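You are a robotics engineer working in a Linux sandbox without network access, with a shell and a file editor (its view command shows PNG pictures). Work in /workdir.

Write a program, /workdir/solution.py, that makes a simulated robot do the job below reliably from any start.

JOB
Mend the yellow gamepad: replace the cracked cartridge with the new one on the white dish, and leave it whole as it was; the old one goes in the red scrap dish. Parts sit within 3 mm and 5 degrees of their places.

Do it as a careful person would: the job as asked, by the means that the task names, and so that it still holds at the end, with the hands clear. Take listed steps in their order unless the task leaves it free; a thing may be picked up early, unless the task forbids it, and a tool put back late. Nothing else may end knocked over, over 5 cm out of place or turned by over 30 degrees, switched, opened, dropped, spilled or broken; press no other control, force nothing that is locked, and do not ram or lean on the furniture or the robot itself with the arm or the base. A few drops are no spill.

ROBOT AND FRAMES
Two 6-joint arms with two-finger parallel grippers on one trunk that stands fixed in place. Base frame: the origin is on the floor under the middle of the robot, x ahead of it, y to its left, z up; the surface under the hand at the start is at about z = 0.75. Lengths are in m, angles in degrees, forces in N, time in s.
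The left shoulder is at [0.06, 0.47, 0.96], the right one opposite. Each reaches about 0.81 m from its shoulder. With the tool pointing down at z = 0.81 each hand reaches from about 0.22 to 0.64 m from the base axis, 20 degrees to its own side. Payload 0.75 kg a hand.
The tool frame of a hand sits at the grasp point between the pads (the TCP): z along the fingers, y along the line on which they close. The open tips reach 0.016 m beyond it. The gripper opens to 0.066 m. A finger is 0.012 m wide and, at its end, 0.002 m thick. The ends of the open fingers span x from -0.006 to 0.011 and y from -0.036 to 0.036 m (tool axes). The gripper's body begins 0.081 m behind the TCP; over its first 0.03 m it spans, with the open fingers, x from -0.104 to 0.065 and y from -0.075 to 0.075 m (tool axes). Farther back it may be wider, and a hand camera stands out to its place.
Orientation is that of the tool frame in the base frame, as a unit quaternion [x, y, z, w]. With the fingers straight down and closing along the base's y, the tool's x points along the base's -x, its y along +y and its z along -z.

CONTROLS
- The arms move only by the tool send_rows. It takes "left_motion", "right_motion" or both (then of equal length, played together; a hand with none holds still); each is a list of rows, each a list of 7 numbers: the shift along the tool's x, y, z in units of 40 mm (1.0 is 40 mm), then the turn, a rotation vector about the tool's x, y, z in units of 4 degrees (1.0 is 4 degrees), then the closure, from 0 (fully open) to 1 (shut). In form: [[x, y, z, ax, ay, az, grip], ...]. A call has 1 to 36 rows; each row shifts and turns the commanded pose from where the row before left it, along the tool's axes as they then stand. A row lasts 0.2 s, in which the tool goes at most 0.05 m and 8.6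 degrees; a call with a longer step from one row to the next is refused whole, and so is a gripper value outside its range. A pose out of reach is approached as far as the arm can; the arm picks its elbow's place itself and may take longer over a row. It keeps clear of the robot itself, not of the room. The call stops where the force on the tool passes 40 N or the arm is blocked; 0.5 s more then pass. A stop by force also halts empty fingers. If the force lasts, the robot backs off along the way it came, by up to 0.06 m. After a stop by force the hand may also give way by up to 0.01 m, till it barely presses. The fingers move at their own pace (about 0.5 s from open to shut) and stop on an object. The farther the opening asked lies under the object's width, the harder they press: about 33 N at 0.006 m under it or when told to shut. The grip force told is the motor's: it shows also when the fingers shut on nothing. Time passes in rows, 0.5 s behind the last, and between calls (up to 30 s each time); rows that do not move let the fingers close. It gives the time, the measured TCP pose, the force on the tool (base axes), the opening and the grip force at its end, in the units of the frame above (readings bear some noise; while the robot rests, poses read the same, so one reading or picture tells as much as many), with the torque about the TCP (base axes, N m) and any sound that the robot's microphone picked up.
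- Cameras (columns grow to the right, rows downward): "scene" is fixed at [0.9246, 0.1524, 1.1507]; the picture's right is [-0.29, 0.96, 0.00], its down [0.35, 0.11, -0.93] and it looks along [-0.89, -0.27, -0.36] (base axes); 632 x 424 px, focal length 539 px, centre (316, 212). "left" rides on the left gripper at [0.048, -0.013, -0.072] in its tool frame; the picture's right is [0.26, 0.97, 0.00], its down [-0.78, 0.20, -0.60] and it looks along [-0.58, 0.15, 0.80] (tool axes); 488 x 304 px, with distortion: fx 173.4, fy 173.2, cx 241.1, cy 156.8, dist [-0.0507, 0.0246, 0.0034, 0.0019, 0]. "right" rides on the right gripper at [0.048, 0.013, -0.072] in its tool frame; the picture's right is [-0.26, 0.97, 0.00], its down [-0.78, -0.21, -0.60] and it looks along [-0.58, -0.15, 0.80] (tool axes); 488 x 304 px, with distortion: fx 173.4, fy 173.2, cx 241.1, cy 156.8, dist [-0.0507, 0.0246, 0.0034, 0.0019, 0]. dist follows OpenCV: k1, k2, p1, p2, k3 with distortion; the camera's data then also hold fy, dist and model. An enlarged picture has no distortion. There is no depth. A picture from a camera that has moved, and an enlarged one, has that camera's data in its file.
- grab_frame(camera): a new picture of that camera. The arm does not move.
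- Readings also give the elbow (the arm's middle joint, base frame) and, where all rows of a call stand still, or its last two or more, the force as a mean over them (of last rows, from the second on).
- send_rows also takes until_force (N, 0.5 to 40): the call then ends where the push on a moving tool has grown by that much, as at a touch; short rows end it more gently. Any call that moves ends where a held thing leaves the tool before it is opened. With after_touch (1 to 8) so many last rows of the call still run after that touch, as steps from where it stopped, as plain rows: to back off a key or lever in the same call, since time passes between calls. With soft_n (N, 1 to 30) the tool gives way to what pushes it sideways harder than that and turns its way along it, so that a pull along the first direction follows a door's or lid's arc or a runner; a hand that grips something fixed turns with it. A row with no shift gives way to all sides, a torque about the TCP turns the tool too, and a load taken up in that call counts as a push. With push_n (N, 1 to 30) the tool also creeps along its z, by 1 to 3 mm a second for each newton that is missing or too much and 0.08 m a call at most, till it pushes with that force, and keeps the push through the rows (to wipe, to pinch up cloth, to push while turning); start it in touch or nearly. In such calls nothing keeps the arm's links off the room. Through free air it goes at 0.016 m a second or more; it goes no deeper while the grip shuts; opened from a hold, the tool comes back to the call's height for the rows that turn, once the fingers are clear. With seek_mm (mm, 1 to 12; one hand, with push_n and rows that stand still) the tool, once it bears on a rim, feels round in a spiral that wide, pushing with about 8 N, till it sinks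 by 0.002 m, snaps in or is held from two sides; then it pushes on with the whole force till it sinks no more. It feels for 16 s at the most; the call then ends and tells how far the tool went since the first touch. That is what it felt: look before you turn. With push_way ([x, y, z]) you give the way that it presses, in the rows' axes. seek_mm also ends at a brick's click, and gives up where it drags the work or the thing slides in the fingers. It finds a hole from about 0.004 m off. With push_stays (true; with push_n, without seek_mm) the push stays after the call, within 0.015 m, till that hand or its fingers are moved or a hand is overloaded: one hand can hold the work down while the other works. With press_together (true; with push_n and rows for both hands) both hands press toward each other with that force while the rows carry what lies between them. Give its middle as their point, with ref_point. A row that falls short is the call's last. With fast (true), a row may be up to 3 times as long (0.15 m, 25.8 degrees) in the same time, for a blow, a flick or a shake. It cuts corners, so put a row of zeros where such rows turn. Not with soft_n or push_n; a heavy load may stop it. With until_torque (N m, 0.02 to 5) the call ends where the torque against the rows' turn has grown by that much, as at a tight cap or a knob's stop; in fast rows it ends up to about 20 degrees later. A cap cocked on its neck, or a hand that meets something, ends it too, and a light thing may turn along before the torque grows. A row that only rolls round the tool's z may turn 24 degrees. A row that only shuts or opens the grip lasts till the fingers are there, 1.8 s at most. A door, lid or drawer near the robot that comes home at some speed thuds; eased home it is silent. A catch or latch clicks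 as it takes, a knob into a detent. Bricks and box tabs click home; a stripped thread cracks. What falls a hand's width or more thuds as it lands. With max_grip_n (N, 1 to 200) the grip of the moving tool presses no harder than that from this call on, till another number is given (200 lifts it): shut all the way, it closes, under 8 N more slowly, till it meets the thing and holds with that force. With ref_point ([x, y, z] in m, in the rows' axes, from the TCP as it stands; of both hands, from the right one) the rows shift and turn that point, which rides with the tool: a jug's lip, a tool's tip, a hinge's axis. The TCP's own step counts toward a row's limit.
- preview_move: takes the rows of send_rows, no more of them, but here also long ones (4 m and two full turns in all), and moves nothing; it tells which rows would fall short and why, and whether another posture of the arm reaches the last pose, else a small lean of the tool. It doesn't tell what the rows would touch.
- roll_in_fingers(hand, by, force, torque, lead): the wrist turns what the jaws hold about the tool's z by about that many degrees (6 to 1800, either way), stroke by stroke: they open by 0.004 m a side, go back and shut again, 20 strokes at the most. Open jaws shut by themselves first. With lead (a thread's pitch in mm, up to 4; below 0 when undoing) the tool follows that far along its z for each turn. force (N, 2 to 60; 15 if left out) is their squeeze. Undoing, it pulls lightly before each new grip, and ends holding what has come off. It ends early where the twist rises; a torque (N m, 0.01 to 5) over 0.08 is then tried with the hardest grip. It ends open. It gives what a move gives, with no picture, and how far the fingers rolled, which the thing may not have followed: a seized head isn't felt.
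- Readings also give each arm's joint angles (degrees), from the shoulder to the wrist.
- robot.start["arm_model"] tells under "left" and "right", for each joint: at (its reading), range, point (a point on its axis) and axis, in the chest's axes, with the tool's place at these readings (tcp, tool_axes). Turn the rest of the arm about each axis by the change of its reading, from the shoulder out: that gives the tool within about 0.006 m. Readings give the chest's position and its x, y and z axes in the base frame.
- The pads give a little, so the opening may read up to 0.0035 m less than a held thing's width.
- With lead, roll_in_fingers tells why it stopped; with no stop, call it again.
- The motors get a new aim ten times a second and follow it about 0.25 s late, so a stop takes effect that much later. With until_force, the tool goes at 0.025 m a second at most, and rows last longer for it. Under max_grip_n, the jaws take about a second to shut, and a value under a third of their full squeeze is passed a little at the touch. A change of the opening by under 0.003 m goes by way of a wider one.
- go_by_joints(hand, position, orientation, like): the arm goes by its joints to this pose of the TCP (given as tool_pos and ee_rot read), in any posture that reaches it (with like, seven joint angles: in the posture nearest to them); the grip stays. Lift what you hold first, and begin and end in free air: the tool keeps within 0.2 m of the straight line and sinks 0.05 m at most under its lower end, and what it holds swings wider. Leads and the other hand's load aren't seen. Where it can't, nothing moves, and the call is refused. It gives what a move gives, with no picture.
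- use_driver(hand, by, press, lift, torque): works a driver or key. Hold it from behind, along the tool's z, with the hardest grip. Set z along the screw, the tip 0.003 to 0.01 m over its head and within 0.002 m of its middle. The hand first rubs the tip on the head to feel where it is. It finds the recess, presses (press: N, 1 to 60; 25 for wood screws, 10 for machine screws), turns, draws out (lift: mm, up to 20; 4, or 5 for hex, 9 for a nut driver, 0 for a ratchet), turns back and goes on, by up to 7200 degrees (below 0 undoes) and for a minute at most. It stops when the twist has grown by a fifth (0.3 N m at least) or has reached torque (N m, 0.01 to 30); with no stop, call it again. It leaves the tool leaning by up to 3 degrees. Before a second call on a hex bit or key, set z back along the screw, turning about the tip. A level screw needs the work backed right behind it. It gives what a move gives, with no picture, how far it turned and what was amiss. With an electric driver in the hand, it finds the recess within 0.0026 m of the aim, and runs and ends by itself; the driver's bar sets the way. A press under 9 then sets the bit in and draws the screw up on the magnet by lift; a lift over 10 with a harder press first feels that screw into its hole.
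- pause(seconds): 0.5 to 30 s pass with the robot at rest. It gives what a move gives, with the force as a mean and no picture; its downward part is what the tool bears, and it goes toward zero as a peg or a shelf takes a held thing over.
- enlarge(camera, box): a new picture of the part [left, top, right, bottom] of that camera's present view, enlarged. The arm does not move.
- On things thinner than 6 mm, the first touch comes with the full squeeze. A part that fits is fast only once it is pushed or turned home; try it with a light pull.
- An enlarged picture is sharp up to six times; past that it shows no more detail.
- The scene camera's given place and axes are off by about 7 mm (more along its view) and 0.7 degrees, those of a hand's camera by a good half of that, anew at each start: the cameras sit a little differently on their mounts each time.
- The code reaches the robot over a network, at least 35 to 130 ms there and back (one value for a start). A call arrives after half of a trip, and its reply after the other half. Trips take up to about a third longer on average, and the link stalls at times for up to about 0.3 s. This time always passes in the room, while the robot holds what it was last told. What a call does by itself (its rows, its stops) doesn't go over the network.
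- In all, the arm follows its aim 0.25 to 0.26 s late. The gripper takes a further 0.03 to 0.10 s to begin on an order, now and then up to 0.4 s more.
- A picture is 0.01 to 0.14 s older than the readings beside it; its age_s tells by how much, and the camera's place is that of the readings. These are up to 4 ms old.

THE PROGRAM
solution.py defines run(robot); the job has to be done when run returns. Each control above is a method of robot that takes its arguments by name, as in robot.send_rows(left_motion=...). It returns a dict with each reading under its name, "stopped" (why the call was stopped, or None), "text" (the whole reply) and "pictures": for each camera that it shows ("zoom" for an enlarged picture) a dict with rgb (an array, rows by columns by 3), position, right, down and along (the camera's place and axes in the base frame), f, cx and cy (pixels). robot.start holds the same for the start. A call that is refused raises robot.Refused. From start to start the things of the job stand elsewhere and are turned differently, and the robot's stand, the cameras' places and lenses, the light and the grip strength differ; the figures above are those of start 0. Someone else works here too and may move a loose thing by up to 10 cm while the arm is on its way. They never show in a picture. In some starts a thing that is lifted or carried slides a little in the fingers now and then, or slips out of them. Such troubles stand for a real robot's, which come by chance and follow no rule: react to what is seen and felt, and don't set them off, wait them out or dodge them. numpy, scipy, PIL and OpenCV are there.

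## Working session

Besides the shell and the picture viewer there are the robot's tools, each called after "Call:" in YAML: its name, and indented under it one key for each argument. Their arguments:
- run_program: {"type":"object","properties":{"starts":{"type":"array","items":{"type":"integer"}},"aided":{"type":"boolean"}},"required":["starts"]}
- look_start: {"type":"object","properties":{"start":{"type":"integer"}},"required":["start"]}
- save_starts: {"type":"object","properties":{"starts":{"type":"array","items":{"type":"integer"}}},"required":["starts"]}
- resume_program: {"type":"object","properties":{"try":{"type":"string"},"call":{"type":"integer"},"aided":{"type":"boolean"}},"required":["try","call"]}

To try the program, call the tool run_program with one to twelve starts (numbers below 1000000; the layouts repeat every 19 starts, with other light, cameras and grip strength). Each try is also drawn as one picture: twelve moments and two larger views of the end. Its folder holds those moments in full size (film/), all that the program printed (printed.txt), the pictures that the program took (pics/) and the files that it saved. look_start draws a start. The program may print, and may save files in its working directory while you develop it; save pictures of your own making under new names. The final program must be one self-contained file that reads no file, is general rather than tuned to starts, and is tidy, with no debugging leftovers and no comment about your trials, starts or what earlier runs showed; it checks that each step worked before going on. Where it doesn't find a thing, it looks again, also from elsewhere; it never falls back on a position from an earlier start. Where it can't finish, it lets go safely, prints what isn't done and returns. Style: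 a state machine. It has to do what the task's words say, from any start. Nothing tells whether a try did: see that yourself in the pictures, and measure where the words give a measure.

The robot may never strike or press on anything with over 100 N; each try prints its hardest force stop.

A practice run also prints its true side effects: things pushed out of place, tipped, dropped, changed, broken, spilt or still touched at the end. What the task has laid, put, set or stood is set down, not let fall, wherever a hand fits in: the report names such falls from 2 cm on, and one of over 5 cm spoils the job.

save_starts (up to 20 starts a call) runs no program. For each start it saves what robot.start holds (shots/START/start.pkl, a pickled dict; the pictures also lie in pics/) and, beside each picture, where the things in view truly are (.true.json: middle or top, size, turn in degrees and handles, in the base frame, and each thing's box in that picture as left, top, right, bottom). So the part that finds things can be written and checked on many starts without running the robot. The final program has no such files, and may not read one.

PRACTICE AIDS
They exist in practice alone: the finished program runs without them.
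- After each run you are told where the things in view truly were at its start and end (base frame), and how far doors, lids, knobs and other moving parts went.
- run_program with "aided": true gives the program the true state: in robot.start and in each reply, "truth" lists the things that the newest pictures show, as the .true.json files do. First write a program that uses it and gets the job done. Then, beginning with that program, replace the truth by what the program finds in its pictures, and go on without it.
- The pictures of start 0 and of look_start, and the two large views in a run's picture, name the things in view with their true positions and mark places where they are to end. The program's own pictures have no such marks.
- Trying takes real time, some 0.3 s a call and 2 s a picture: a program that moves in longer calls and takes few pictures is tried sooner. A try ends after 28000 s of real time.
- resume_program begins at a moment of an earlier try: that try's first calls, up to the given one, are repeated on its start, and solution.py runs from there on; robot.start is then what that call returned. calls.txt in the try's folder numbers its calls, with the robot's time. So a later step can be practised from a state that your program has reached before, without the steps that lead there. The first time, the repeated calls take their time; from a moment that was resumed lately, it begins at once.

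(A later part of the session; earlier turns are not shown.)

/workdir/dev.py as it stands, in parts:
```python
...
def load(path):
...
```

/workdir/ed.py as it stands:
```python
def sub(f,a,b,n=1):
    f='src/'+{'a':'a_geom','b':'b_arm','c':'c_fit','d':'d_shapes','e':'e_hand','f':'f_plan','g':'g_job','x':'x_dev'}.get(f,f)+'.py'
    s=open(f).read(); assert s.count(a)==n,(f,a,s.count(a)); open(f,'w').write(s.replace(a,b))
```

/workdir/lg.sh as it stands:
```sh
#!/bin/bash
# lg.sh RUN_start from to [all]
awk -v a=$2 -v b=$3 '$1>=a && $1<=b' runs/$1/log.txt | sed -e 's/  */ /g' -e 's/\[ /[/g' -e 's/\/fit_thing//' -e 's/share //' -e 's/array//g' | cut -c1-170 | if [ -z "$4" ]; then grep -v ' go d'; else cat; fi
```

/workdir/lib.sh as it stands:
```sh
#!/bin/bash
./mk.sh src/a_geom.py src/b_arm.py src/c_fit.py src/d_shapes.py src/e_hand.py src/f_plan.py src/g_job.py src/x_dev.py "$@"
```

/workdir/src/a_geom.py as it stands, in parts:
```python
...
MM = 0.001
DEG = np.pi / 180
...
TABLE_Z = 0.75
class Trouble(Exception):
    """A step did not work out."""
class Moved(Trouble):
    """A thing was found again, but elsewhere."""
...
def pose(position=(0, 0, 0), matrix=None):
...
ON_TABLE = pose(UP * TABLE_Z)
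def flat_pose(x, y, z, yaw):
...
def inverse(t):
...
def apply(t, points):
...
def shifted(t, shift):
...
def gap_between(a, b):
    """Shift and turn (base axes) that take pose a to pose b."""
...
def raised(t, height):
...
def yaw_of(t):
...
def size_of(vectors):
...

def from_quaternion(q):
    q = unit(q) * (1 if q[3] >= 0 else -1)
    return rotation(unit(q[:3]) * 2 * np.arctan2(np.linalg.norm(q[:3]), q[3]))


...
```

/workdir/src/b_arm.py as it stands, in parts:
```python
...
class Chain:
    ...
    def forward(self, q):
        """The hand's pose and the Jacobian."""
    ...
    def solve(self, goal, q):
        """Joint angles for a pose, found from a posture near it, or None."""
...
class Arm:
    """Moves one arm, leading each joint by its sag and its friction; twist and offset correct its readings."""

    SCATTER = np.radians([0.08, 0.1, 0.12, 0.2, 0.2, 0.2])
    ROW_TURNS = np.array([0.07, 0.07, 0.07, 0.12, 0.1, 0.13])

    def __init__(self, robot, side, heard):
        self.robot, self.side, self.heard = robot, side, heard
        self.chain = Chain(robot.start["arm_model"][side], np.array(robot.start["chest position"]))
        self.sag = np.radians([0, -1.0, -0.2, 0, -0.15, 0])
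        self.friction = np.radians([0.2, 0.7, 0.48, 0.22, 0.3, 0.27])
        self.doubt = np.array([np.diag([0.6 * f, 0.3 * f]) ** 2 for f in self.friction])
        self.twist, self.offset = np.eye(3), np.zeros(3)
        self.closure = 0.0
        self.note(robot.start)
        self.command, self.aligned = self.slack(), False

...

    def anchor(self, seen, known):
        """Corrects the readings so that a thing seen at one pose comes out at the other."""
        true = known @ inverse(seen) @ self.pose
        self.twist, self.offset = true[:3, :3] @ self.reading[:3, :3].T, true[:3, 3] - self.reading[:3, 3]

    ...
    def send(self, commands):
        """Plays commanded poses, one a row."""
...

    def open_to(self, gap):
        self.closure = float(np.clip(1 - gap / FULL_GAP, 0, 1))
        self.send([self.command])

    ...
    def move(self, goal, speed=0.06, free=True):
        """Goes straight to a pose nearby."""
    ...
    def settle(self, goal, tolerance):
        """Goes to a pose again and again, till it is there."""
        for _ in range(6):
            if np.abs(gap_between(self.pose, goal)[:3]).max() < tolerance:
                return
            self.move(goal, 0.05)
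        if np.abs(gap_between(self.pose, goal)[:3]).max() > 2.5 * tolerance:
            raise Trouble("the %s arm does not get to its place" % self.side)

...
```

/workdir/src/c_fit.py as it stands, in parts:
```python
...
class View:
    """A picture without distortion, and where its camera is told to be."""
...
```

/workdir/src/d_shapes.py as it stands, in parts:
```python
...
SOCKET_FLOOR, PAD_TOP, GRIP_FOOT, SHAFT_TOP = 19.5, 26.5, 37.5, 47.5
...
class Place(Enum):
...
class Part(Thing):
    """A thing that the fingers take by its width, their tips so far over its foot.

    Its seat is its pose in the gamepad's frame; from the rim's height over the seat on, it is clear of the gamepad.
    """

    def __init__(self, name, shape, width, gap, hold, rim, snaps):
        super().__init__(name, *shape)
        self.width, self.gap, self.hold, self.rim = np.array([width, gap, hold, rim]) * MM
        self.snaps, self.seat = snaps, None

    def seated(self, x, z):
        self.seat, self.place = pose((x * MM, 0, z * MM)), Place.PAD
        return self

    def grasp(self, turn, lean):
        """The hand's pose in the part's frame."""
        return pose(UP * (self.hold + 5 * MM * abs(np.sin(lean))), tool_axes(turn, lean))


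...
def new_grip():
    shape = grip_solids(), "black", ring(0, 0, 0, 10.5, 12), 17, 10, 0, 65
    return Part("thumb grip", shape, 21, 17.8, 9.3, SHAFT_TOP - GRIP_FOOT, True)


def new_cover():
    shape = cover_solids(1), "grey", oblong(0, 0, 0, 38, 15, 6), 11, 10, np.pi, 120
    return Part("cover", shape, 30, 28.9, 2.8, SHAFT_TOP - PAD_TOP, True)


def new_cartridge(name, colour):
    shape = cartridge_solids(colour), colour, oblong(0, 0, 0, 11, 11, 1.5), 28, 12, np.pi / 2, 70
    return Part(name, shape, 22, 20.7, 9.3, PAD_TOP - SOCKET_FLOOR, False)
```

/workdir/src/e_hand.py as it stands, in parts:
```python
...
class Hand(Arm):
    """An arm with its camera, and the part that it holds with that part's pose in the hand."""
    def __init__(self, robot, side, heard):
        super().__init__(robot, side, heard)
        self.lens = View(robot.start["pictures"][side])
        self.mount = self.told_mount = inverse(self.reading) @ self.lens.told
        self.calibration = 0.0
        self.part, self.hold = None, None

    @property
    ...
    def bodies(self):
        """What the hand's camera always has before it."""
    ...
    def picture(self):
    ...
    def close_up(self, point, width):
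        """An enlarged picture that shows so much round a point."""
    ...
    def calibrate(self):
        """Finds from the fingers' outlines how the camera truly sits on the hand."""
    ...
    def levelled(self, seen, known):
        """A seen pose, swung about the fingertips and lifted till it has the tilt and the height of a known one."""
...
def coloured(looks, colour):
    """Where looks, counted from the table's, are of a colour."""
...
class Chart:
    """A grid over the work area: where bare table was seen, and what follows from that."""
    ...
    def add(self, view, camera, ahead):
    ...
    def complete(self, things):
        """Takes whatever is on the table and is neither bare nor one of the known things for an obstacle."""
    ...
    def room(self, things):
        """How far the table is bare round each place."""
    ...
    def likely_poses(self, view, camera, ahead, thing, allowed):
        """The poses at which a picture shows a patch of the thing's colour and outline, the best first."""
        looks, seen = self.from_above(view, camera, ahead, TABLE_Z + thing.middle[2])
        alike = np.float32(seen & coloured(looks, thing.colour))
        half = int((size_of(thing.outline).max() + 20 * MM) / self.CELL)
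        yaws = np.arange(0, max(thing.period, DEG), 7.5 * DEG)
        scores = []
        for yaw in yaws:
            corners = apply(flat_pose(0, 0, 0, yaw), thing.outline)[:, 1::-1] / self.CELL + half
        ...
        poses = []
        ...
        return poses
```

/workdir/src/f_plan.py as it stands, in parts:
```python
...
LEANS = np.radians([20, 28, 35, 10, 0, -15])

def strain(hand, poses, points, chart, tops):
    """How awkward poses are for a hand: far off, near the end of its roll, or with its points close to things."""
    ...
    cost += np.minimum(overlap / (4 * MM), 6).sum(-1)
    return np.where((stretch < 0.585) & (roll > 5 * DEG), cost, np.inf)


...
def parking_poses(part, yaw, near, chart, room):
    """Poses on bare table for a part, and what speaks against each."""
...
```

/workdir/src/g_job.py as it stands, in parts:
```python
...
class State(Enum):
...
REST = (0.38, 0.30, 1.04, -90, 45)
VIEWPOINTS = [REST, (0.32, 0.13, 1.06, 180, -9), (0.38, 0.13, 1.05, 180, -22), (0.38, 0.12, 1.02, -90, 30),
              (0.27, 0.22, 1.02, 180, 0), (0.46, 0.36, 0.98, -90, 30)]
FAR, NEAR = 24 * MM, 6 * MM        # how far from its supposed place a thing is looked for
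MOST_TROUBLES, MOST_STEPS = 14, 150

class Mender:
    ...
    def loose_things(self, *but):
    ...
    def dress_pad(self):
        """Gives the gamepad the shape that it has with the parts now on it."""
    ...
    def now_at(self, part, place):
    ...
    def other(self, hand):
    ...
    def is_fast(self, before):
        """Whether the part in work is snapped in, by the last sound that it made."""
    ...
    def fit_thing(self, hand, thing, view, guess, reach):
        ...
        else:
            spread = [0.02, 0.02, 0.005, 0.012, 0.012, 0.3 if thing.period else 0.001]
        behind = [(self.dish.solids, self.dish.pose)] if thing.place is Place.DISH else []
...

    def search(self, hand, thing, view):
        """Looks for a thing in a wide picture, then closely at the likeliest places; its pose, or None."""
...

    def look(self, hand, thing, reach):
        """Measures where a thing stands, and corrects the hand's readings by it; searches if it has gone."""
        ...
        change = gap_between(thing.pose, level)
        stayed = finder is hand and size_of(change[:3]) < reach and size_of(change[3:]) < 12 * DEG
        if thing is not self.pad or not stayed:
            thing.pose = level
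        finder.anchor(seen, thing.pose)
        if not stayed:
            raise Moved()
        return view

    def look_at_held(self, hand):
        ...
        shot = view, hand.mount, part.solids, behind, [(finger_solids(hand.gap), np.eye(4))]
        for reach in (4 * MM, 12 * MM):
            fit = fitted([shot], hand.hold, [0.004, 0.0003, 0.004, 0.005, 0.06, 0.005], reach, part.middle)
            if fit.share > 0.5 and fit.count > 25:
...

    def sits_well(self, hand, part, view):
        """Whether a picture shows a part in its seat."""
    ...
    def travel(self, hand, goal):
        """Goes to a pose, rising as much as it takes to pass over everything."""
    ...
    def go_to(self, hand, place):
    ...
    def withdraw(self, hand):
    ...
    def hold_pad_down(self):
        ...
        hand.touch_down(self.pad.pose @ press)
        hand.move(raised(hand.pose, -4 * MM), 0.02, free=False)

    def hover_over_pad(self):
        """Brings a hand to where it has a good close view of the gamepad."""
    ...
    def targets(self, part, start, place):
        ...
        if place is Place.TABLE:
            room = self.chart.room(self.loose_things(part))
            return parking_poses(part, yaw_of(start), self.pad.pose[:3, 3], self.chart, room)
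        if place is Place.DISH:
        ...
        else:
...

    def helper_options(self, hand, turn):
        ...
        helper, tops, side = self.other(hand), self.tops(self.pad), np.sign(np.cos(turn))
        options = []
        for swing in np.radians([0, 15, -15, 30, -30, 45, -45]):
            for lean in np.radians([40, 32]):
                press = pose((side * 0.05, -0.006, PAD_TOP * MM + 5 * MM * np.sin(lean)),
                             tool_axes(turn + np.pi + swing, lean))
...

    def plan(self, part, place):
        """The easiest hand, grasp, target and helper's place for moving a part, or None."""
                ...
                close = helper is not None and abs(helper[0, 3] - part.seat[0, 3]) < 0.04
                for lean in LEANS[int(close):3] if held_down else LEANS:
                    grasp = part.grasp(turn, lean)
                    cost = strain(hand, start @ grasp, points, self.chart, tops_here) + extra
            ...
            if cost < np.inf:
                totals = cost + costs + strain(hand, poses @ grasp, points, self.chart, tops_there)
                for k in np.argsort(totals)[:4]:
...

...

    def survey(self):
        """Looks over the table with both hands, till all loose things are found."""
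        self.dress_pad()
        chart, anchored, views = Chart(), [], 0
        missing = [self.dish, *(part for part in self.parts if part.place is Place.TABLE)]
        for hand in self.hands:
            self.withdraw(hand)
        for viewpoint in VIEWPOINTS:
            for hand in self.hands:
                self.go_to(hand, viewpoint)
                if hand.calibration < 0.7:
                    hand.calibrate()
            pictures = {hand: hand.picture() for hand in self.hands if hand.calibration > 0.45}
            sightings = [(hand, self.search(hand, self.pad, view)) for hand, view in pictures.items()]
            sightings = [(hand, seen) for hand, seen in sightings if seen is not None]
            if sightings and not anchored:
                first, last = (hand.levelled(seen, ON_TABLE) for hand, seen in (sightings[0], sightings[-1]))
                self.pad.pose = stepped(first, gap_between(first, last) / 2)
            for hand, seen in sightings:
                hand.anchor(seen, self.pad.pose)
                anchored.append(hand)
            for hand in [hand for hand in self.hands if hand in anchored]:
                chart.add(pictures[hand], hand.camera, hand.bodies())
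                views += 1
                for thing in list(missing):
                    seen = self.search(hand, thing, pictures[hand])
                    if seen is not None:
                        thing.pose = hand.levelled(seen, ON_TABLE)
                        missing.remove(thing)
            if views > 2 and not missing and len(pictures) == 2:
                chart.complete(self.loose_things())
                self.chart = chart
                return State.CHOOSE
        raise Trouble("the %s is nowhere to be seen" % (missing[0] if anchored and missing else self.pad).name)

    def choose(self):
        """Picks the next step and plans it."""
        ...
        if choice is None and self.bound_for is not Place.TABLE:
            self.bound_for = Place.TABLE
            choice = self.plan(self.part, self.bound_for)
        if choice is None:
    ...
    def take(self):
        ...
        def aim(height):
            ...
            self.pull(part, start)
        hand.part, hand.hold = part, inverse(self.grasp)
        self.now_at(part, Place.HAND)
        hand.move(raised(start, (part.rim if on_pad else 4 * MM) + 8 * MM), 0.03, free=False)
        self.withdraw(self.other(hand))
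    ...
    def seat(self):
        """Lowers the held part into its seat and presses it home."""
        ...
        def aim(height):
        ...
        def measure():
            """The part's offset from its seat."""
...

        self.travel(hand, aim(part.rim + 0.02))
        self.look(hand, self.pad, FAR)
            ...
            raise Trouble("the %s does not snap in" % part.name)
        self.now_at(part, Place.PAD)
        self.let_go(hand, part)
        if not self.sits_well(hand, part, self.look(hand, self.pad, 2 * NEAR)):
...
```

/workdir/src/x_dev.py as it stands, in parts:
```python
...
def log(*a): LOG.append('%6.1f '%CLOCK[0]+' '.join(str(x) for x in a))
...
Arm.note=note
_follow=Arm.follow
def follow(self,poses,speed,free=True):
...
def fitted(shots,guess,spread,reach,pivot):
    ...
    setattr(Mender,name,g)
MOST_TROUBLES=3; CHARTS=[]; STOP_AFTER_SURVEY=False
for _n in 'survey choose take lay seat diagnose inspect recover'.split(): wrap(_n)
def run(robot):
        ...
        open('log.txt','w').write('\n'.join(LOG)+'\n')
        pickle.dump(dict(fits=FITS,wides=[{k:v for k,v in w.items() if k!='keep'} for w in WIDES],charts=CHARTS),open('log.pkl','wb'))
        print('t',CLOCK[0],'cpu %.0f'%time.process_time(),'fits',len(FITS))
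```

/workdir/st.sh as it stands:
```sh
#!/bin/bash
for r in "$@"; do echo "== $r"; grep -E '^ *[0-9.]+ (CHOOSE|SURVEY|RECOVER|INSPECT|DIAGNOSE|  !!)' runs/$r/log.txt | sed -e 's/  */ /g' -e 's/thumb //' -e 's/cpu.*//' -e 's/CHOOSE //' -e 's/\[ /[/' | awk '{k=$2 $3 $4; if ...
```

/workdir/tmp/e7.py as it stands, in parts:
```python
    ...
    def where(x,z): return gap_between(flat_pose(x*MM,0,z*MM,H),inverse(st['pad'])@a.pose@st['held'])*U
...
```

View /workdir/tmp/a.png

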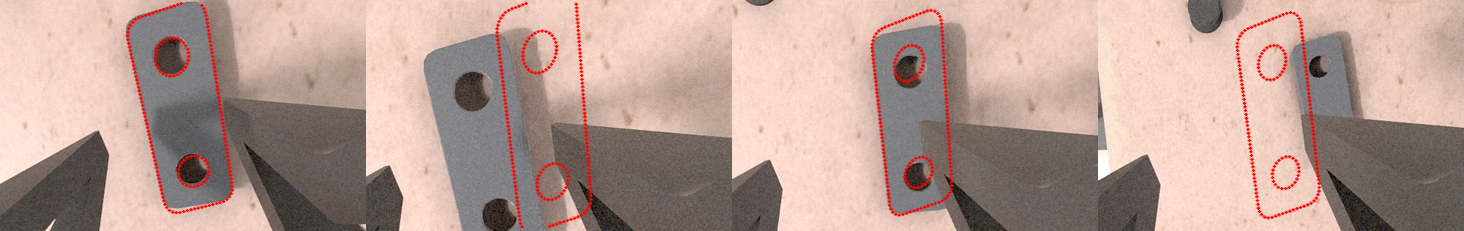

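```bash
cd /workdir && python - <<'EOF'
from ed import sub
# --- arm
sub('b','''    ROW_TURNS = np.array([0.07, 0.07, 0.07, 0.12, 0.1, 0.13])
''','''    STIFFNESS = np.array([240, 240, 180, 85, 85, 40])
    ROW_TURNS = np.array([0.07, 0.07, 0.07, 0.12, 0.1, 0.13])
''')
sub('b','''    def anchor(self, seen, known):''','''    def forget(self):
        self.twist, self.offset = np.eye(3), np.zeros(3)

    def anchor(self, seen, known):''')
sub('b','''        self.twist, self.offset = np.eye(3), np.zeros(3)
        self.closure = 0.0
''','''        self.closure = 0.0
        self.forget()
''')
sub('b','''    def open_to(self, gap):''','''    def press(self, force):
        """Bears straight down with about this force, each joint led by as much as it gives."""
        torques = -force * self.chain.forward(self.q)[1][2]
        lead = torques / self.STIFFNESS + self.friction * np.tanh(torques / 0.5)
        self.send([self.chain.forward(self.q + self.sag + lead * part)[0] for part in np.linspace(0.2, 1, 6)])

    def open_to(self, gap):''')
sub('b','''        for _ in range(6):
            if np.abs(gap_between(self.pose, goal)[:3]).max() < tolerance:
                return
            self.move(goal, 0.05)
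        if np.abs(gap_between(self.pose, goal)[:3]).max() > 2.5 * tolerance:
            raise Trouble("the %s arm does not get to its place" % self.side)''','''        for attempt in range(9):
            if np.abs(gap_between(self.pose, goal)[:3]).max() < tolerance + attempt * 0.15 * MM:
                return
            self.move(goal, 0.05)
        raise Trouble("the %s arm does not get to its place" % self.side)''')
# --- geometry
sub('a','''def from_quaternion(q):''','''def flat_match(points, marks):
    """The level shift and turn that lay points best on marks."""
    points, marks = (np.asarray(p)[:, 0] + 1j * np.asarray(p)[:, 1] for p in (points, marks))
    yaw = np.angle(np.vdot(points - points.mean(), marks - marks.mean()))
    shift = marks.mean() - points.mean() * np.exp(1j * yaw)
    return flat_pose(shift.real, shift.imag, 0, yaw)


def from_quaternion(q):''')
# --- shapes
sub('d','''    Its seat is its pose in the gamepad's frame; from the rim's height over the seat on, it is clear of the gamepad.''','''    Its seat is its pose in the gamepad's frame; off centre, it stays at about the rim's height over the seat.''')
sub('d','''    def grasp(self, turn, lean):''','''    def clearance(self):
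        """The height over its seat from which on it is clear of the sticks' shafts."""
        return SHAFT_TOP * MM - self.seat[2, 3]

    def grasp(self, turn, lean):''')
sub('d','9.3, SHAFT_TOP - GRIP_FOOT, True)','9.3, 10, True)')
sub('d','2.8, SHAFT_TOP - PAD_TOP, True)','2.8, 7.5, True)')
sub('d','9.3, PAD_TOP - SOCKET_FLOOR, False)','9.3, 7.5, False)')
# --- hand
sub('e','''        self.part, self.hold = None, None
''','''        self.part = self.hold = self.first_hold = None
        self.stale = False
''')
sub('e','''        alike = np.float32(seen & coloured(looks, thing.colour))
''','''        alike = np.float32(np.where(seen, coloured(looks, thing.colour), 0.3))
''')
# --- plan
sub('f','def strain(hand, poses, points, chart, tops):','def strain(hand, poses, points, chart, tops, spare=0.0):')
sub('f','np.where((stretch < 0.585) & (roll > 5 * DEG), cost, np.inf)','np.where((stretch < 0.592 - spare) & (roll > 5 * DEG + 10 * spare), cost, np.inf)')
# --- job
sub('g','''VIEWPOINTS = [REST, (0.32, 0.13, 1.06, 180, -9), (0.38, 0.13, 1.05, 180, -22), (0.38, 0.12, 1.02, -90, 30),
              (0.27, 0.22, 1.02, 180, 0), (0.46, 0.36, 0.98, -90, 30)]''','''VIEWPOINTS = [REST, (0.40, 0.11, 1.05, -90, 40), (0.32, 0.13, 1.06, 180, -9), (0.46, 0.40, 1.0, -90, 35),
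              (0.27, 0.22, 1.02, 180, 0), (0.30, 0.20, 1.0, -90, 30)]''')
sub('g','spread = [0.02, 0.02, 0.005, 0.012, 0.012, 0.3 if thing.period else 0.001]','spread = [0.02, 0.02, 0.005, 1e-4, 1e-4, 0.3 if thing.period else 1e-4]')
sub('g','''        stayed = finder is hand and size_of(change[:3]) < reach and size_of(change[3:]) < 12 * DEG
        if thing is not self.pad or not stayed:
            thing.pose = level
        finder.anchor(seen, thing.pose)
        if not stayed:
            raise Moved()
        return view''','''        stayed = size_of(change[:3]) < reach and size_of(change[3:]) < 12 * DEG
        if thing is not self.pad:
            thing.pose = level
        elif stayed or finder.stale:
            finder.stale = False
        else:
            thing.pose, self.other(finder).stale = level, True
        finder.anchor(seen, thing.pose)
        if not stayed or finder is not hand:
            raise Moved()
        return view''')
sub('g','''        for reach in (4 * MM, 12 * MM):
            fit = fitted([shot], hand.hold, [0.004,''','''        guess = pose(apply(hand.hold, part.middle), hand.first_hold[:3, :3]) @ pose(-part.middle)
        for reach in (4 * MM, 12 * MM):
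            fit = fitted([shot], guess, [0.004,''')
sub('g','''        hand.move(raised(hand.pose, -4 * MM), 0.02, free=False)
''','''        hand.press(HOLD_DOWN)
''')
sub('g','MOST_TROUBLES, MOST_STEPS = 14, 150','HOLD_DOWN = 18.0\nMOST_TROUBLES, MOST_STEPS = 14, 150')
sub('g','press = pose((side * 0.05, -0.006,','press = pose((side * 0.048, -0.009,')
sub('g','''            room = self.chart.room(self.loose_things(part))
            return parking_poses(part, yaw_of(start), self.pad.pose[:3, 3], self.chart, room)''','''            things = self.loose_things()
            if part in self.grips and self.cover.place is Place.PAD:
                choice = self.plan(self.cover, Place.TABLE)
                if choice:
                    self.cover.pose = choice[2]
                    things.append(self.cover)
            near = BETWEEN_HANDS if part.place is Place.TABLE else self.pad.pose[:3, 3]
            return parking_poses(part, yaw_of(start), near, self.chart, self.chart.room(things))''')
sub('g','FAR, NEAR = 24','BETWEEN_HANDS = np.array([0.36, 0.0, TABLE_Z])\nFAR, NEAR = 24')
sub('g','''                for lean in LEANS[int(close):3] if held_down else LEANS:
''','''                extra += 3 * (held_down and not close)
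                for lean in LEANS[int(close):3] if held_down else LEANS:
''')
sub('g','strain(hand, poses @ grasp, points, self.chart, tops_there)','strain(hand, poses @ grasp, points, self.chart, tops_there, spare)')
sub('g','''        options = []
        for cost, hand, grasp, helper in picks:''','''        options, spare = [], 0.02 * (place is Place.TABLE)
        for cost, hand, grasp, helper in picks:''')
s=open('src/g_job.py').read()
a=s.index('    def survey(self):'); b=s.index('    def choose(self):')
s=s[:a]+'''    def survey(self):
        """Looks over the table with both hands, till both have seen the gamepad and all loose things are found."""
        self.dress_pad()
        missing = [self.dish, *(part for part in self.parts if part.place is Place.TABLE)]
        shots, tips, eyes = [], [], set()
        for hand in self.hands:
            self.withdraw(hand)
            hand.forget()
        for viewpoint in VIEWPOINTS:
            for hand in self.hands:
                self.go_to(hand, viewpoint)
                if hand.calibration < 0.7:
                    hand.calibrate()
            for hand in [hand for hand in self.hands if hand.calibration > 0.45]:
                view = hand.picture()
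                seen = self.search(hand, self.pad, view)
                if seen is not None:
                    if not eyes:
                        self.pad.pose = hand.levelled(seen, ON_TABLE)
                    hand.anchor(seen, self.pad.pose)
                    shots.append((view, hand.camera, hand.bodies()))
                    tips.append((hand.pose[:3, 3], hand.reading[:3, 3]))
                    eyes.add(hand)
                for thing in list(missing) if hand in eyes else []:
                    seen = self.search(hand, thing, view)
                    if seen is not None:
                        thing.pose = hand.levelled(seen, ON_TABLE)
                        missing.remove(thing)
            if len(eyes) == 2 and len(shots) > 2 and not missing:
                self.draw_chart(shots, flat_match(*zip(*tips)))
                return State.CHOOSE
        raise Trouble("the %s is nowhere to be seen" % (missing[0] if eyes and missing else self.pad).name)

'''+s[b:]
s=s.replace('''    def look(self, hand, thing, reach):''','''    def draw_chart(self, shots, correction):
        """Charts the table, and shifts all that is known so that it agrees best with the fingertips' readings."""
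        self.chart = Chart()
        for view, camera, ahead in shots:
            self.chart.add(view, correction @ camera, [(solids, correction @ t) for solids, t in ahead])
        for thing in self.loose_things():
            thing.pose = correction @ thing.pose
        for hand in self.hands:
            hand.anchor(np.eye(4), correction)
            hand.stale = False
        self.chart.complete(self.loose_things())

    def look(self, hand, thing, reach):''')
a=s.index('        self.travel(hand, aim(part.rim + 0.02))'); b=s.index('        self.now_at(part, Place.PAD)\n        self.let_go')
s=s[:a]+'''        self.travel(hand, aim(part.clearance() + 0.015))
        self.look(hand, self.pad, FAR)
        self.heard.clear()
        aside, pushes, depth = np.zeros(3), 0, 0.0
        for _ in range(36):
            off = measure()
            miss = size_of((off - aside)[:2])
            if self.is_fast(False) or (not part.snaps and off[2] < 1.5 * MM):
                break
            if off[2] < part.rim - 3.5 * MM and depth < 11 * MM:
                depth += 3 * MM
                hand.move(aim(-depth), 0.015, free=False)
            elif off[2] > part.clearance() + 2 * MM and miss > 2.5 * MM:
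                hand.move(aim(part.clearance() + 5 * MM), 0.04)
            elif miss > 0.9 * MM or off[2] > part.rim + 4 * MM or depth:
                hand.move(shifted(aim(part.rim + 2 * MM), aside), 0.025, free=off[2] > part.rim + 0.5 * MM)
                depth = 0.0
            else:
                hand.move(shifted(aim(min(off[2], part.rim) - 6 * MM), aside), 0.015, free=False)
                aside[:2] = np.random.normal(0, 0.3 * MM * min(pushes, 4), 2)
                pushes += 1
        else:
            raise Trouble("the %s does not go in" % part.name)
'''+s[b:]
open('src/g_job.py','w').write(s)
sub('g','hand.part, hand.hold = part, inverse(self.grasp)','hand.part, hand.hold, hand.first_hold = part, inverse(self.grasp), inverse(self.grasp)')
sub('g','(part.rim if on_pad else 4 * MM) + 8 * MM), 0.03','(part.clearance() if on_pad else 4 * MM) + 8 * MM), 0.03')
sub('g','''            self.bound_for = Place.TABLE
            choice = self.plan''','''            self.bound_for, self.troubles = Place.TABLE, self.troubles + 1
            choice = self.plan''')
sub('x','''_follow=Arm.follow''','''_noted=Hand.noted
def noted(self,picture):
    r=self.reading; v=_noted(self,picture); d=gap_between(r,self.reading); DRIFT.append((self.side,CLOCK[0],d*U,r[:3,:3].T@d[:3]*1000)); return v
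Hand.noted=noted; DRIFT=[]
_press=Arm.press
def press(self,f):
    p=self.pose; _press(self,f); log('    press moved',gap_between(p,self.pose)*U,'F',self.force)
Arm.press=press
_follow=Arm.follow''')
sub('x','charts=CHARTS)','charts=CHARTS,drift=DRIFT)')
sub('x','MOST_TROUBLES=3;','MOST_TROUBLES=4; MOST_STEPS=70;')
EOF
./lib.sh
```

```text
1621 solution.py
```

Call:
run_program:
  starts: [0,1,8]

```text
start 0: the program ran to its end; ended at 488 s after 376 calls; force stops 0; side effects: none; picture: runs/035_start0/film.png
truly, at the start (base frame, m): yellow gamepad middle [0.339, -0.07, 0.765], turned -104.0 degrees; cartridge middle [0.444, -0.012, 0.764], turned 92.0 degrees; stick cover middle [0.344, -0.072, 0.781], turned -104.0 degrees; thumb grip middle [0.349, -0.05, 0.796], turned -104.0 degrees; thumb grip middle [0.339, -0.093, 0.796], turned -104.0 degrees; red scrap dish top [0.394, 0.109, 0.754], turned -167.0 degrees; red scrap dish middle [0.394, 0.109, 0.758], turned -167.0 degrees; service card middle [0.519, -0.125, 0.79], turned -90.0 degrees; white dish middle [0.448, -0.088, 0.754], turned -90.0 degrees; iron's power key middle [0.578, -0.234, 0.772], slid to -0.0 (shut 0.0, open 0.002); cordless soldering iron middle [0.578, -0.233, 0.762], turned -90.0 degrees; soldering tray middle [0.615, -0.24, 0.757], turned -90.0 degrees; green circuit board middle [0.642, -0.29, 0.756], turned -90.0 degrees
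truly, at the end (base frame, m): yellow gamepad middle [0.34, -0.069, 0.765], turned -103.0 degrees; stick cover middle [0.346, -0.07, 0.781], turned -103.0 degrees; thumb grip middle [0.351, -0.049, 0.796], turned -104.0 degrees; thumb grip middle [0.341, -0.092, 0.796], turned -104.0 degrees; cracked cartridge middle [0.396, 0.108, 0.768], turned -107.0 degrees; red scrap dish top [0.394, 0.109, 0.754], turned -167.0 degrees; iron's power key middle [0.578, -0.234, 0.772], slid to -0.0 (shut 0.0, open 0.002); red scrap dish middle [0.394, 0.109, 0.758], turned -167.0 degrees; service card middle [0.519, -0.125, 0.79], turned -90.0 degrees; cordless soldering iron middle [0.578, -0.233, 0.762], turned -90.0 degrees; white dish middle [0.448, -0.088, 0.754], turned -90.0 degrees; soldering tray middle [0.615, -0.24, 0.757], turned -90.0 degrees; kitchen scale tare button middle [0.574, -0.035, 0.769], slid to -0.0 (shut 0.0, open 0.002)
truly, parts that move: iron's power key slides from 0 (shut) to 2 (open) mm: -0 at the start, -0 to -0 on the way, -0 at the end; kitchen scale tare button slides from 0 (shut) to 2 (open) mm: -0 at the start, -0 to -0 on the way, -0 at the end
Trouble in SEAT: the thumb grip does not sit well
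t 488.4 cpu 31 fits 134

start 1: the program ran to its end; ended at 499 s after 371 calls; force stops 0; side effects: none; picture: runs/035_start1/film.png
truly, at the start (base frame, m): yellow gamepad middle [0.397, 0.104, 0.765], turned -75.0 degrees; cartridge middle [0.368, -0.033, 0.764], turned -79.0 degrees; stick cover middle [0.402, 0.106, 0.781], turned -75.0 degrees; thumb grip middle [0.396, 0.127, 0.796], turned -75.0 degrees; thumb grip middle [0.408, 0.085, 0.796], turned -75.0 degrees; red scrap dish top [0.515, 0.122, 0.754], turned -90.0 degrees; white dish middle [0.498, -0.038, 0.754], turned -90.0 degrees; red scrap dish middle [0.515, 0.122, 0.758], turned -90.0 degrees; service card middle [0.569, -0.075, 0.79], turned -90.0 degrees
truly, at the end (base frame, m): yellow gamepad middle [0.4, 0.096, 0.765], turned -74.0 degrees; cartridge middle [0.411, 0.077, 0.783], turned -74.0 degrees; stick cover middle [0.405, 0.098, 0.781], turned -75.0 degrees; thumb grip middle [0.399, 0.119, 0.796], turned -74.0 degrees; thumb grip middle [0.411, 0.076, 0.796], turned -75.0 degrees; cracked cartridge middle [0.518, 0.119, 0.768], turned -75.0 degrees; red scrap dish top [0.515, 0.122, 0.754], turned -90.0 degrees; red scrap dish middle [0.515, 0.122, 0.758], turned -90.0 degrees; iron's power key middle [0.628, -0.184, 0.772], slid to -0.0 (shut 0.0, open 0.002); service card middle [0.569, -0.075, 0.79], turned -90.0 degrees; cordless soldering iron middle [0.628, -0.183, 0.762], turned -90.0 degrees; white dish middle [0.498, -0.038, 0.754], turned -90.0 degrees; soldering tray middle [0.665, -0.19, 0.757], turned -90.0 degrees; green circuit board middle [0.692, -0.24, 0.756], turned -90.0 degrees
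truly, parts that move: iron's power key slides from 0 (shut) to 2 (open) mm: -0 at the start, -0 to -0 on the way, -0 at the end; kitchen scale tare button slides from 0 (shut) to 2 (open) mm: -0 at the start, -0 to -0 on the way, -0 at the end; curing drawer slides from 0 (shut) to 92 (open) mm: 0 at the start, 0 to 0 on the way, 0 at the end
t 499.0 cpu 30 fits 146

start 8: the program ran to its end; ended at 490 s after 389 calls; force stops 0; side effects: none; picture: runs/035_start8/film.png
truly, at the start (base frame, m): yellow gamepad middle [0.339, 0.157, 0.765], turned -80.0 degrees; cartridge middle [0.457, 0.145, 0.764], turned -161.0 degrees; stick cover middle [0.345, 0.158, 0.781], turned -80.0 degrees; thumb grip middle [0.341, 0.18, 0.796], turned -80.0 degrees; thumb grip middle [0.349, 0.137, 0.796], turned -80.0 degrees; red scrap dish top [0.308, 0.009, 0.754], turned -79.0 degrees; red scrap dish middle [0.308, 0.009, 0.758], turned -79.0 degrees; white dish middle [0.448, 0.012, 0.754], turned -90.0 degrees; service card middle [0.519, -0.025, 0.79], turned -90.0 degrees; kitchen scale tare button middle [0.574, 0.065, 0.769], slid to -0.0 (shut 0.0, open 0.002); cordless soldering iron middle [0.578, -0.133, 0.762], turned -90.0 degrees
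truly, at the end (base frame, m): yellow gamepad middle [0.342, 0.147, 0.765], turned -80.0 degrees; cartridge middle [0.344, 0.169, 0.783], turned -80.0 degrees; stick cover middle [0.348, 0.147, 0.781], turned -80.0 degrees; thumb grip middle [0.344, 0.169, 0.796], turned -86.0 degrees; thumb grip middle [0.351, 0.126, 0.796], turned -80.0 degrees; cracked cartridge middle [0.31, 0.005, 0.768], turned -93.0 degrees; red scrap dish top [0.308, 0.009, 0.754], turned -79.0 degrees; iron's power key middle [0.578, -0.134, 0.772], slid to -0.0 (shut 0.0, open 0.002); cordless soldering iron middle [0.578, -0.133, 0.762], turned -90.0 degrees; green circuit board middle [0.642, -0.19, 0.756], turned -90.0 degrees; soldering tray middle [0.615, -0.14, 0.757], turned -90.0 degrees; thumb stick middle [0.576, -0.57, 0.782], turned to -0.0 degrees (shut 0.0, open 20.0); service card middle [0.519, -0.025, 0.79], turned -90.0 degrees; kitchen scale tare button middle [0.574, 0.065, 0.769], slid to -0.0 (shut 0.0, open 0.002); white dish middle [0.448, 0.012, 0.754], turned -90.0 degrees; red scrap dish middle [0.308, 0.009, 0.758], turned -79.0 degrees
truly, parts that move: kitchen scale tare button slides from 0 (shut) to 2 (open) mm: -0 at the start, -0 to -0 on the way, -0 at the end; iron's power key slides from 0 (shut) to 2 (open) mm: -0 at the start, -0 to -0 on the way, -0 at the end; thumb stick turns from 0 (shut) to 20 (open) degrees: -0 at the start, -0 to -0 on the way, -0 at the end; curing drawer slides from 0 (shut) to 92 (open) mm: 0 at the start, 0 to 0 on the way, 0 at the end
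Trouble in TAKE: the thumb grip is not in sight
t 490.0 cpu 32 fits 144
```

```bash
cd /workdir && grep -h -E 'press moved' runs/035*/log.txt | sed -e 's/  */ /g'; grep -h -B3 -A8 '!!' runs/035_start0/log.txt | sed -e 's/  */ /g' | head -8; grep -n '!!' runs/035*/log.txt; python - <<'EOF'
import pickle,numpy as np,glob
np.set_printoptions(precision=2,suppress=True,linewidth=200)
for f in sorted(glob.glob('runs/035*/log.pkl')):
    D=pickle.load(open(f,'rb'))['drift']
    for side in ('left','right'):
        d=[x for x in D if x[0]==side]; first=[x for i,x in enumerate(d) if i==0 or x[1]!=d[i-1][1]]; rest=[x for i,x in enumerate(d) if i and x[1]==d[i-1][1]]
        for nm,s in (('first',first),('again',rest)):
            b=np.array([x[2] for x in s]); t=np.array([x[3] for x in s]); print(f[5:15],side,nm,len(s),'base',b.mean(0)[:3],b.std(0)[:3],'tool',t.mean(0),t.std(0),'rot',b.std(0)[3:])
EOF
```

```text
 58.4 press moved [ 0.4 -0.4 -0.1 -0.1 -0.2 -0.3] F [ 3.7 6. 26.5]
 133.8 press moved [-0.1 -0.2 -0.7 -0.3 0.4 0.6] F [ 2.7 -4.9 25.5]
 191.9 press moved [ 0.1 -0.3 -0.7 -0.3 0.3 0.6] F [ 2.9 -3.9 25.4]
 60.5 press moved [ 0.3 -0.2 -0.4 0.3 0.3 -0.1] F [ 4.5 7.3 22.7]
 122.6 press moved [ 0.3 -0.2 -0.1 0.2 0.1 -0.1] F [ 3.6 5.2 23.7]
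 178.8 press moved [ 0.3 -0.5 -0.5 0.3 0.2 -0.2] F [ 5.6 6.5 23.9]
 59.2 press moved [ 0.1 -0.4 -0.2 0.3 0.4 -0.5] F [ 6.7 10.4 23.3]
 117.7 press moved [ 0.2 -0.5 -0. 0.2 0.4 -0.3] F [ 3.8 6.2 24.4]
 195.6 press moved [ 0.3 -0. 0.1 0.3 0.5 -0.5] F [ 6. 6.3 23.5]
 438.2 r GO d [ 0. 0. 40.] err [ 0.5 -0.6 -1.1] F [ 0.7 1.2 -2.2] gap 32.6
 438.2 fit#119 seat/look/fit_thing yellow share 0.94 n 236 [-0.4 -0.1 0. 0.1 0.2 -0.1]
 438.2 fit#120 g/seat/sits_well black share 0.67 n 22 [ 0.4 -0.1 2.6 0.2 -0. -0. ]
 438.2 !! Trouble the thumb grip does not sit well
 438.2 RECOVER thumb grip right
 438.2 SURVEY thumb grip right
 440.1 r go d [ 0. 0. 40.] err [ 0.3 -1.9 0.2] F [-0.9 -2.8 -1.4] gap 32.6
 453.7 r go d [ 32. -247.3 162.5] err [ 1.1 -1.6 1.4] F [ 1.5 0.6 -0.7] gap 32.6
runs/035_start0/log.txt:327: 438.2   !! Trouble the thumb grip does not sit well
runs/035_start8/log.txt:295: 406.4   !! Trouble the thumb grip is not in sight
035_start0 left first 41 base [-0.3  -0.18 -0.06] [0.19 0.23 0.27] tool [0.11 0.29 0.17] [0.28 0.19 0.22] rot [0.05 0.05 0.04]
035_start0 left again 15 base [ 0.04 -0.05  0.02] [0.13 0.21 0.04] tool [ 0.06 -0.03  0.01] [0.19 0.11 0.12] rot [0.03 0.03 0.01]
035_start0 right first 58 base [-0.42 -0.3  -0.08] [0.2  0.25 0.19] tool [-0.43 -0.32 -0.12] [0.2  0.19 0.18] rot [0.04 0.04 0.04]
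035_start0 right again 26 base [0.   0.02 0.02] [0.06 0.06 0.05] tool [ 0.03 -0.01 -0.01] [0.07 0.06 0.04] rot [0.01 0.01 0.01]
035_start1 left first 88 base [ 0.02 -0.44  0.16] [0.21 0.2  0.19] tool [0.4  0.22 0.03] [0.2  0.25 0.17] rot [0.04 0.05 0.04]
035_start1 left again 45 base [-0.   -0.02  0.03] [0.05 0.04 0.05] tool [ 0.02  0.01 -0.02] [0.06 0.05 0.04] rot [0.01 0.01 0.01]
035_start1 right first 12 base [ 0.16 -0.15  0.1 ] [0.16 0.12 0.1 ] tool [-0.06  0.16 -0.17] [0.12 0.16 0.1 ] rot [0.03 0.04 0.02]
035_start1 right again 2 base [ 0.07 -0.08  0.05] [0.08 0.09 0.05] tool [-0.04  0.07 -0.09] [0.05 0.08 0.09] rot [0.   0.01 0.01]
035_start8 left first 83 base [-0.22 -0.47  0.02] [0.22 0.26 0.23] tool [0.32 0.39 0.12] [0.25 0.28 0.19] rot [0.04 0.03 0.04]
035_start8 left again 45 base [-0.01 -0.    0.01] [0.05 0.06 0.04] tool [ 0.    0.01 -0.01] [0.05 0.06 0.04] rot [0.01 0.01 0.01]
035_start8 right first 17 base [ 0.26 -0.2  -0.04] [0.2  0.25 0.42] tool [-0.19  0.25 -0.11] [0.21 0.21 0.44] rot [0.04 0.08 0.04]
035_start8 right again 7 base [ 0.   -0.03 -0.  ] [0.01 0.05 0.  ] tool [-0.02  0.   -0.02] [0.03 0.01 0.03] rot [0. 0. 0.]
```

```bash
cd /workdir && N=40 ./st.sh 035_start8; ./lg.sh 035_start8 400 445 | grep -E 'likely thumb|found' | cut -c1-250;  grep found runs/035*/log.txt | sed -e 's/array//g' -e 's/  */ /g' | cut -c1-330
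```

```text
== 035_start8
 0.0 SURVEY 
 39.2 grip TABLE left turn 0 lean 28 to [430. 210. 750.] -80 helper 
 159.7 cover TABLE left turn 0 lean 28 to [370. -90. 750.] -80 helper 
 237.2 DIAGNOSE cracked cartridge left
 242.7 cracked cartridge DISH left turn 0 lean 20 to [304.1 6.3 754. ] -93 
 273.3 new cartridge PAD left turn 0 lean 20 to [344.5 136.3 769.5] 9 
 311.9 cover PAD left turn 0 lean 35 to [340.7 158. 776.5] -80 
 362.8 grip PAD left turn 0 lean 20 to [344.5 136.3 787.5] -80 
 406.4 !! Trouble the grip is not in sight
 406.4 RECOVER grip left
 411.1 SURVEY grip left
 451.4 grip PAD left turn -45 lean 20 to [339.4 168.7 787.5] -79 
 480.4 INSPECT grip left
 406.4 likely thumb grip [([513., 35., 0.]), ([568., 50., 0.]), ([558., 120., 0.])]
 406.4 likely thumb grip [([568., 42., 0.]), ([560., -40., 0.]), ([535., -60., 0.])]
 434.5 likely thumb grip [([560., -65., 0.]), ([515., 12., 0.]), ([553., 37., 0.])]
runs/035_start0/log.txt: 32.9 found [('gamepad', ([ 343., -72., -104.])), ('scrap dish', ([394., 106., 12.])), ('new cartridge', ([443., -15., 2.]))] [0.56, 0.67]
runs/035_start0/log.txt: 473.8 found [('gamepad', ([ 345., -70., -104.])), ('scrap dish', ([395., 107., 12.]))] [0.57, 0.72]
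runs/035_start1/log.txt: 33.4 found [('gamepad', ([403., 106., -75.])), ('scrap dish', ([517., 119., 90.])), ('new cartridge', ([367., -33., 11.]))] [0.62, 0.61]
runs/035_start8/log.txt: 34.1 found [('gamepad', ([341., 158., -80.])), ('scrap dish', ([304., 6., 101.])), ('new cartridge', ([453., 145., 19.]))] [0.63, 0.68]
runs/035_start8/log.txt: 446.5 found [('gamepad', ([343., 147., -79.])), ('scrap dish', ([306., 6., 102.])), ('thumb grip', ([474., 188., -17.]))] [0.63, 0.76]
```

```bash
cd /workdir && python - <<'EOF'
from ed import sub
sub('e','''    def noted(self, picture):
        """A picture as a view; its camera's place is the newest reading of the arm."""
        view = View(picture)
        self.q = self.chain.solve(view.told @ inverse(self.told_mount), self.q)
        self.reading = self.chain.forward(self.q)[0]
        return view

''','')
sub('e','return self.noted(self.robot.grab','return View(self.robot.grab')
sub('e','return self.noted(self.robot.enlarge','return View(self.robot.enlarge')
sub('x','''_noted=Hand.noted
def noted(self,picture):
    r=self.reading; v=_noted(self,picture); d=gap_between(r,self.reading); DRIFT.append((self.side,CLOCK[0],d*U,r[:3,:3].T@d[:3]*1000)); return v
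Hand.noted=noted; DRIFT=[]
''','')
sub('x',',drift=DRIFT','')
sub('g','''    def sits_well(self, hand, part, view):
        """Whether a picture shows a part in its seat."""
        seat = self.pad.pose @ part.seat
''','''    def sits_well(self, hand, part):
        """Whether a close look shows a part in its seat."""
        seat = self.pad.pose @ part.seat
        view = hand.close_up(apply(seat, part.middle), part.span)
''')
sub('g','size_of(off[:3]) < 2.2 * MM and size_of(off[3:]) < 4 * DEG','size_of(off[:2]) < 2 * MM and off[2] < 3 * MM and size_of(off[3:]) < 4 * DEG')
sub('g','''        if not self.sits_well(hand, part, self.look(hand, self.pad, 2 * NEAR)):''','''        self.look(hand, self.pad, 2 * NEAR)
        if not self.sits_well(hand, part):''')
sub('g','''        view = self.hover_over_pad()
        for part in (self.cover, *self.grips):
            if not self.sits_well(self.hand, part, view):''','''        self.hover_over_pad()
        for part in (self.cover, *self.grips):
            if not self.sits_well(self.hand, part):''')
EOF
./lib.sh
```

```text
1612 solution.py
```

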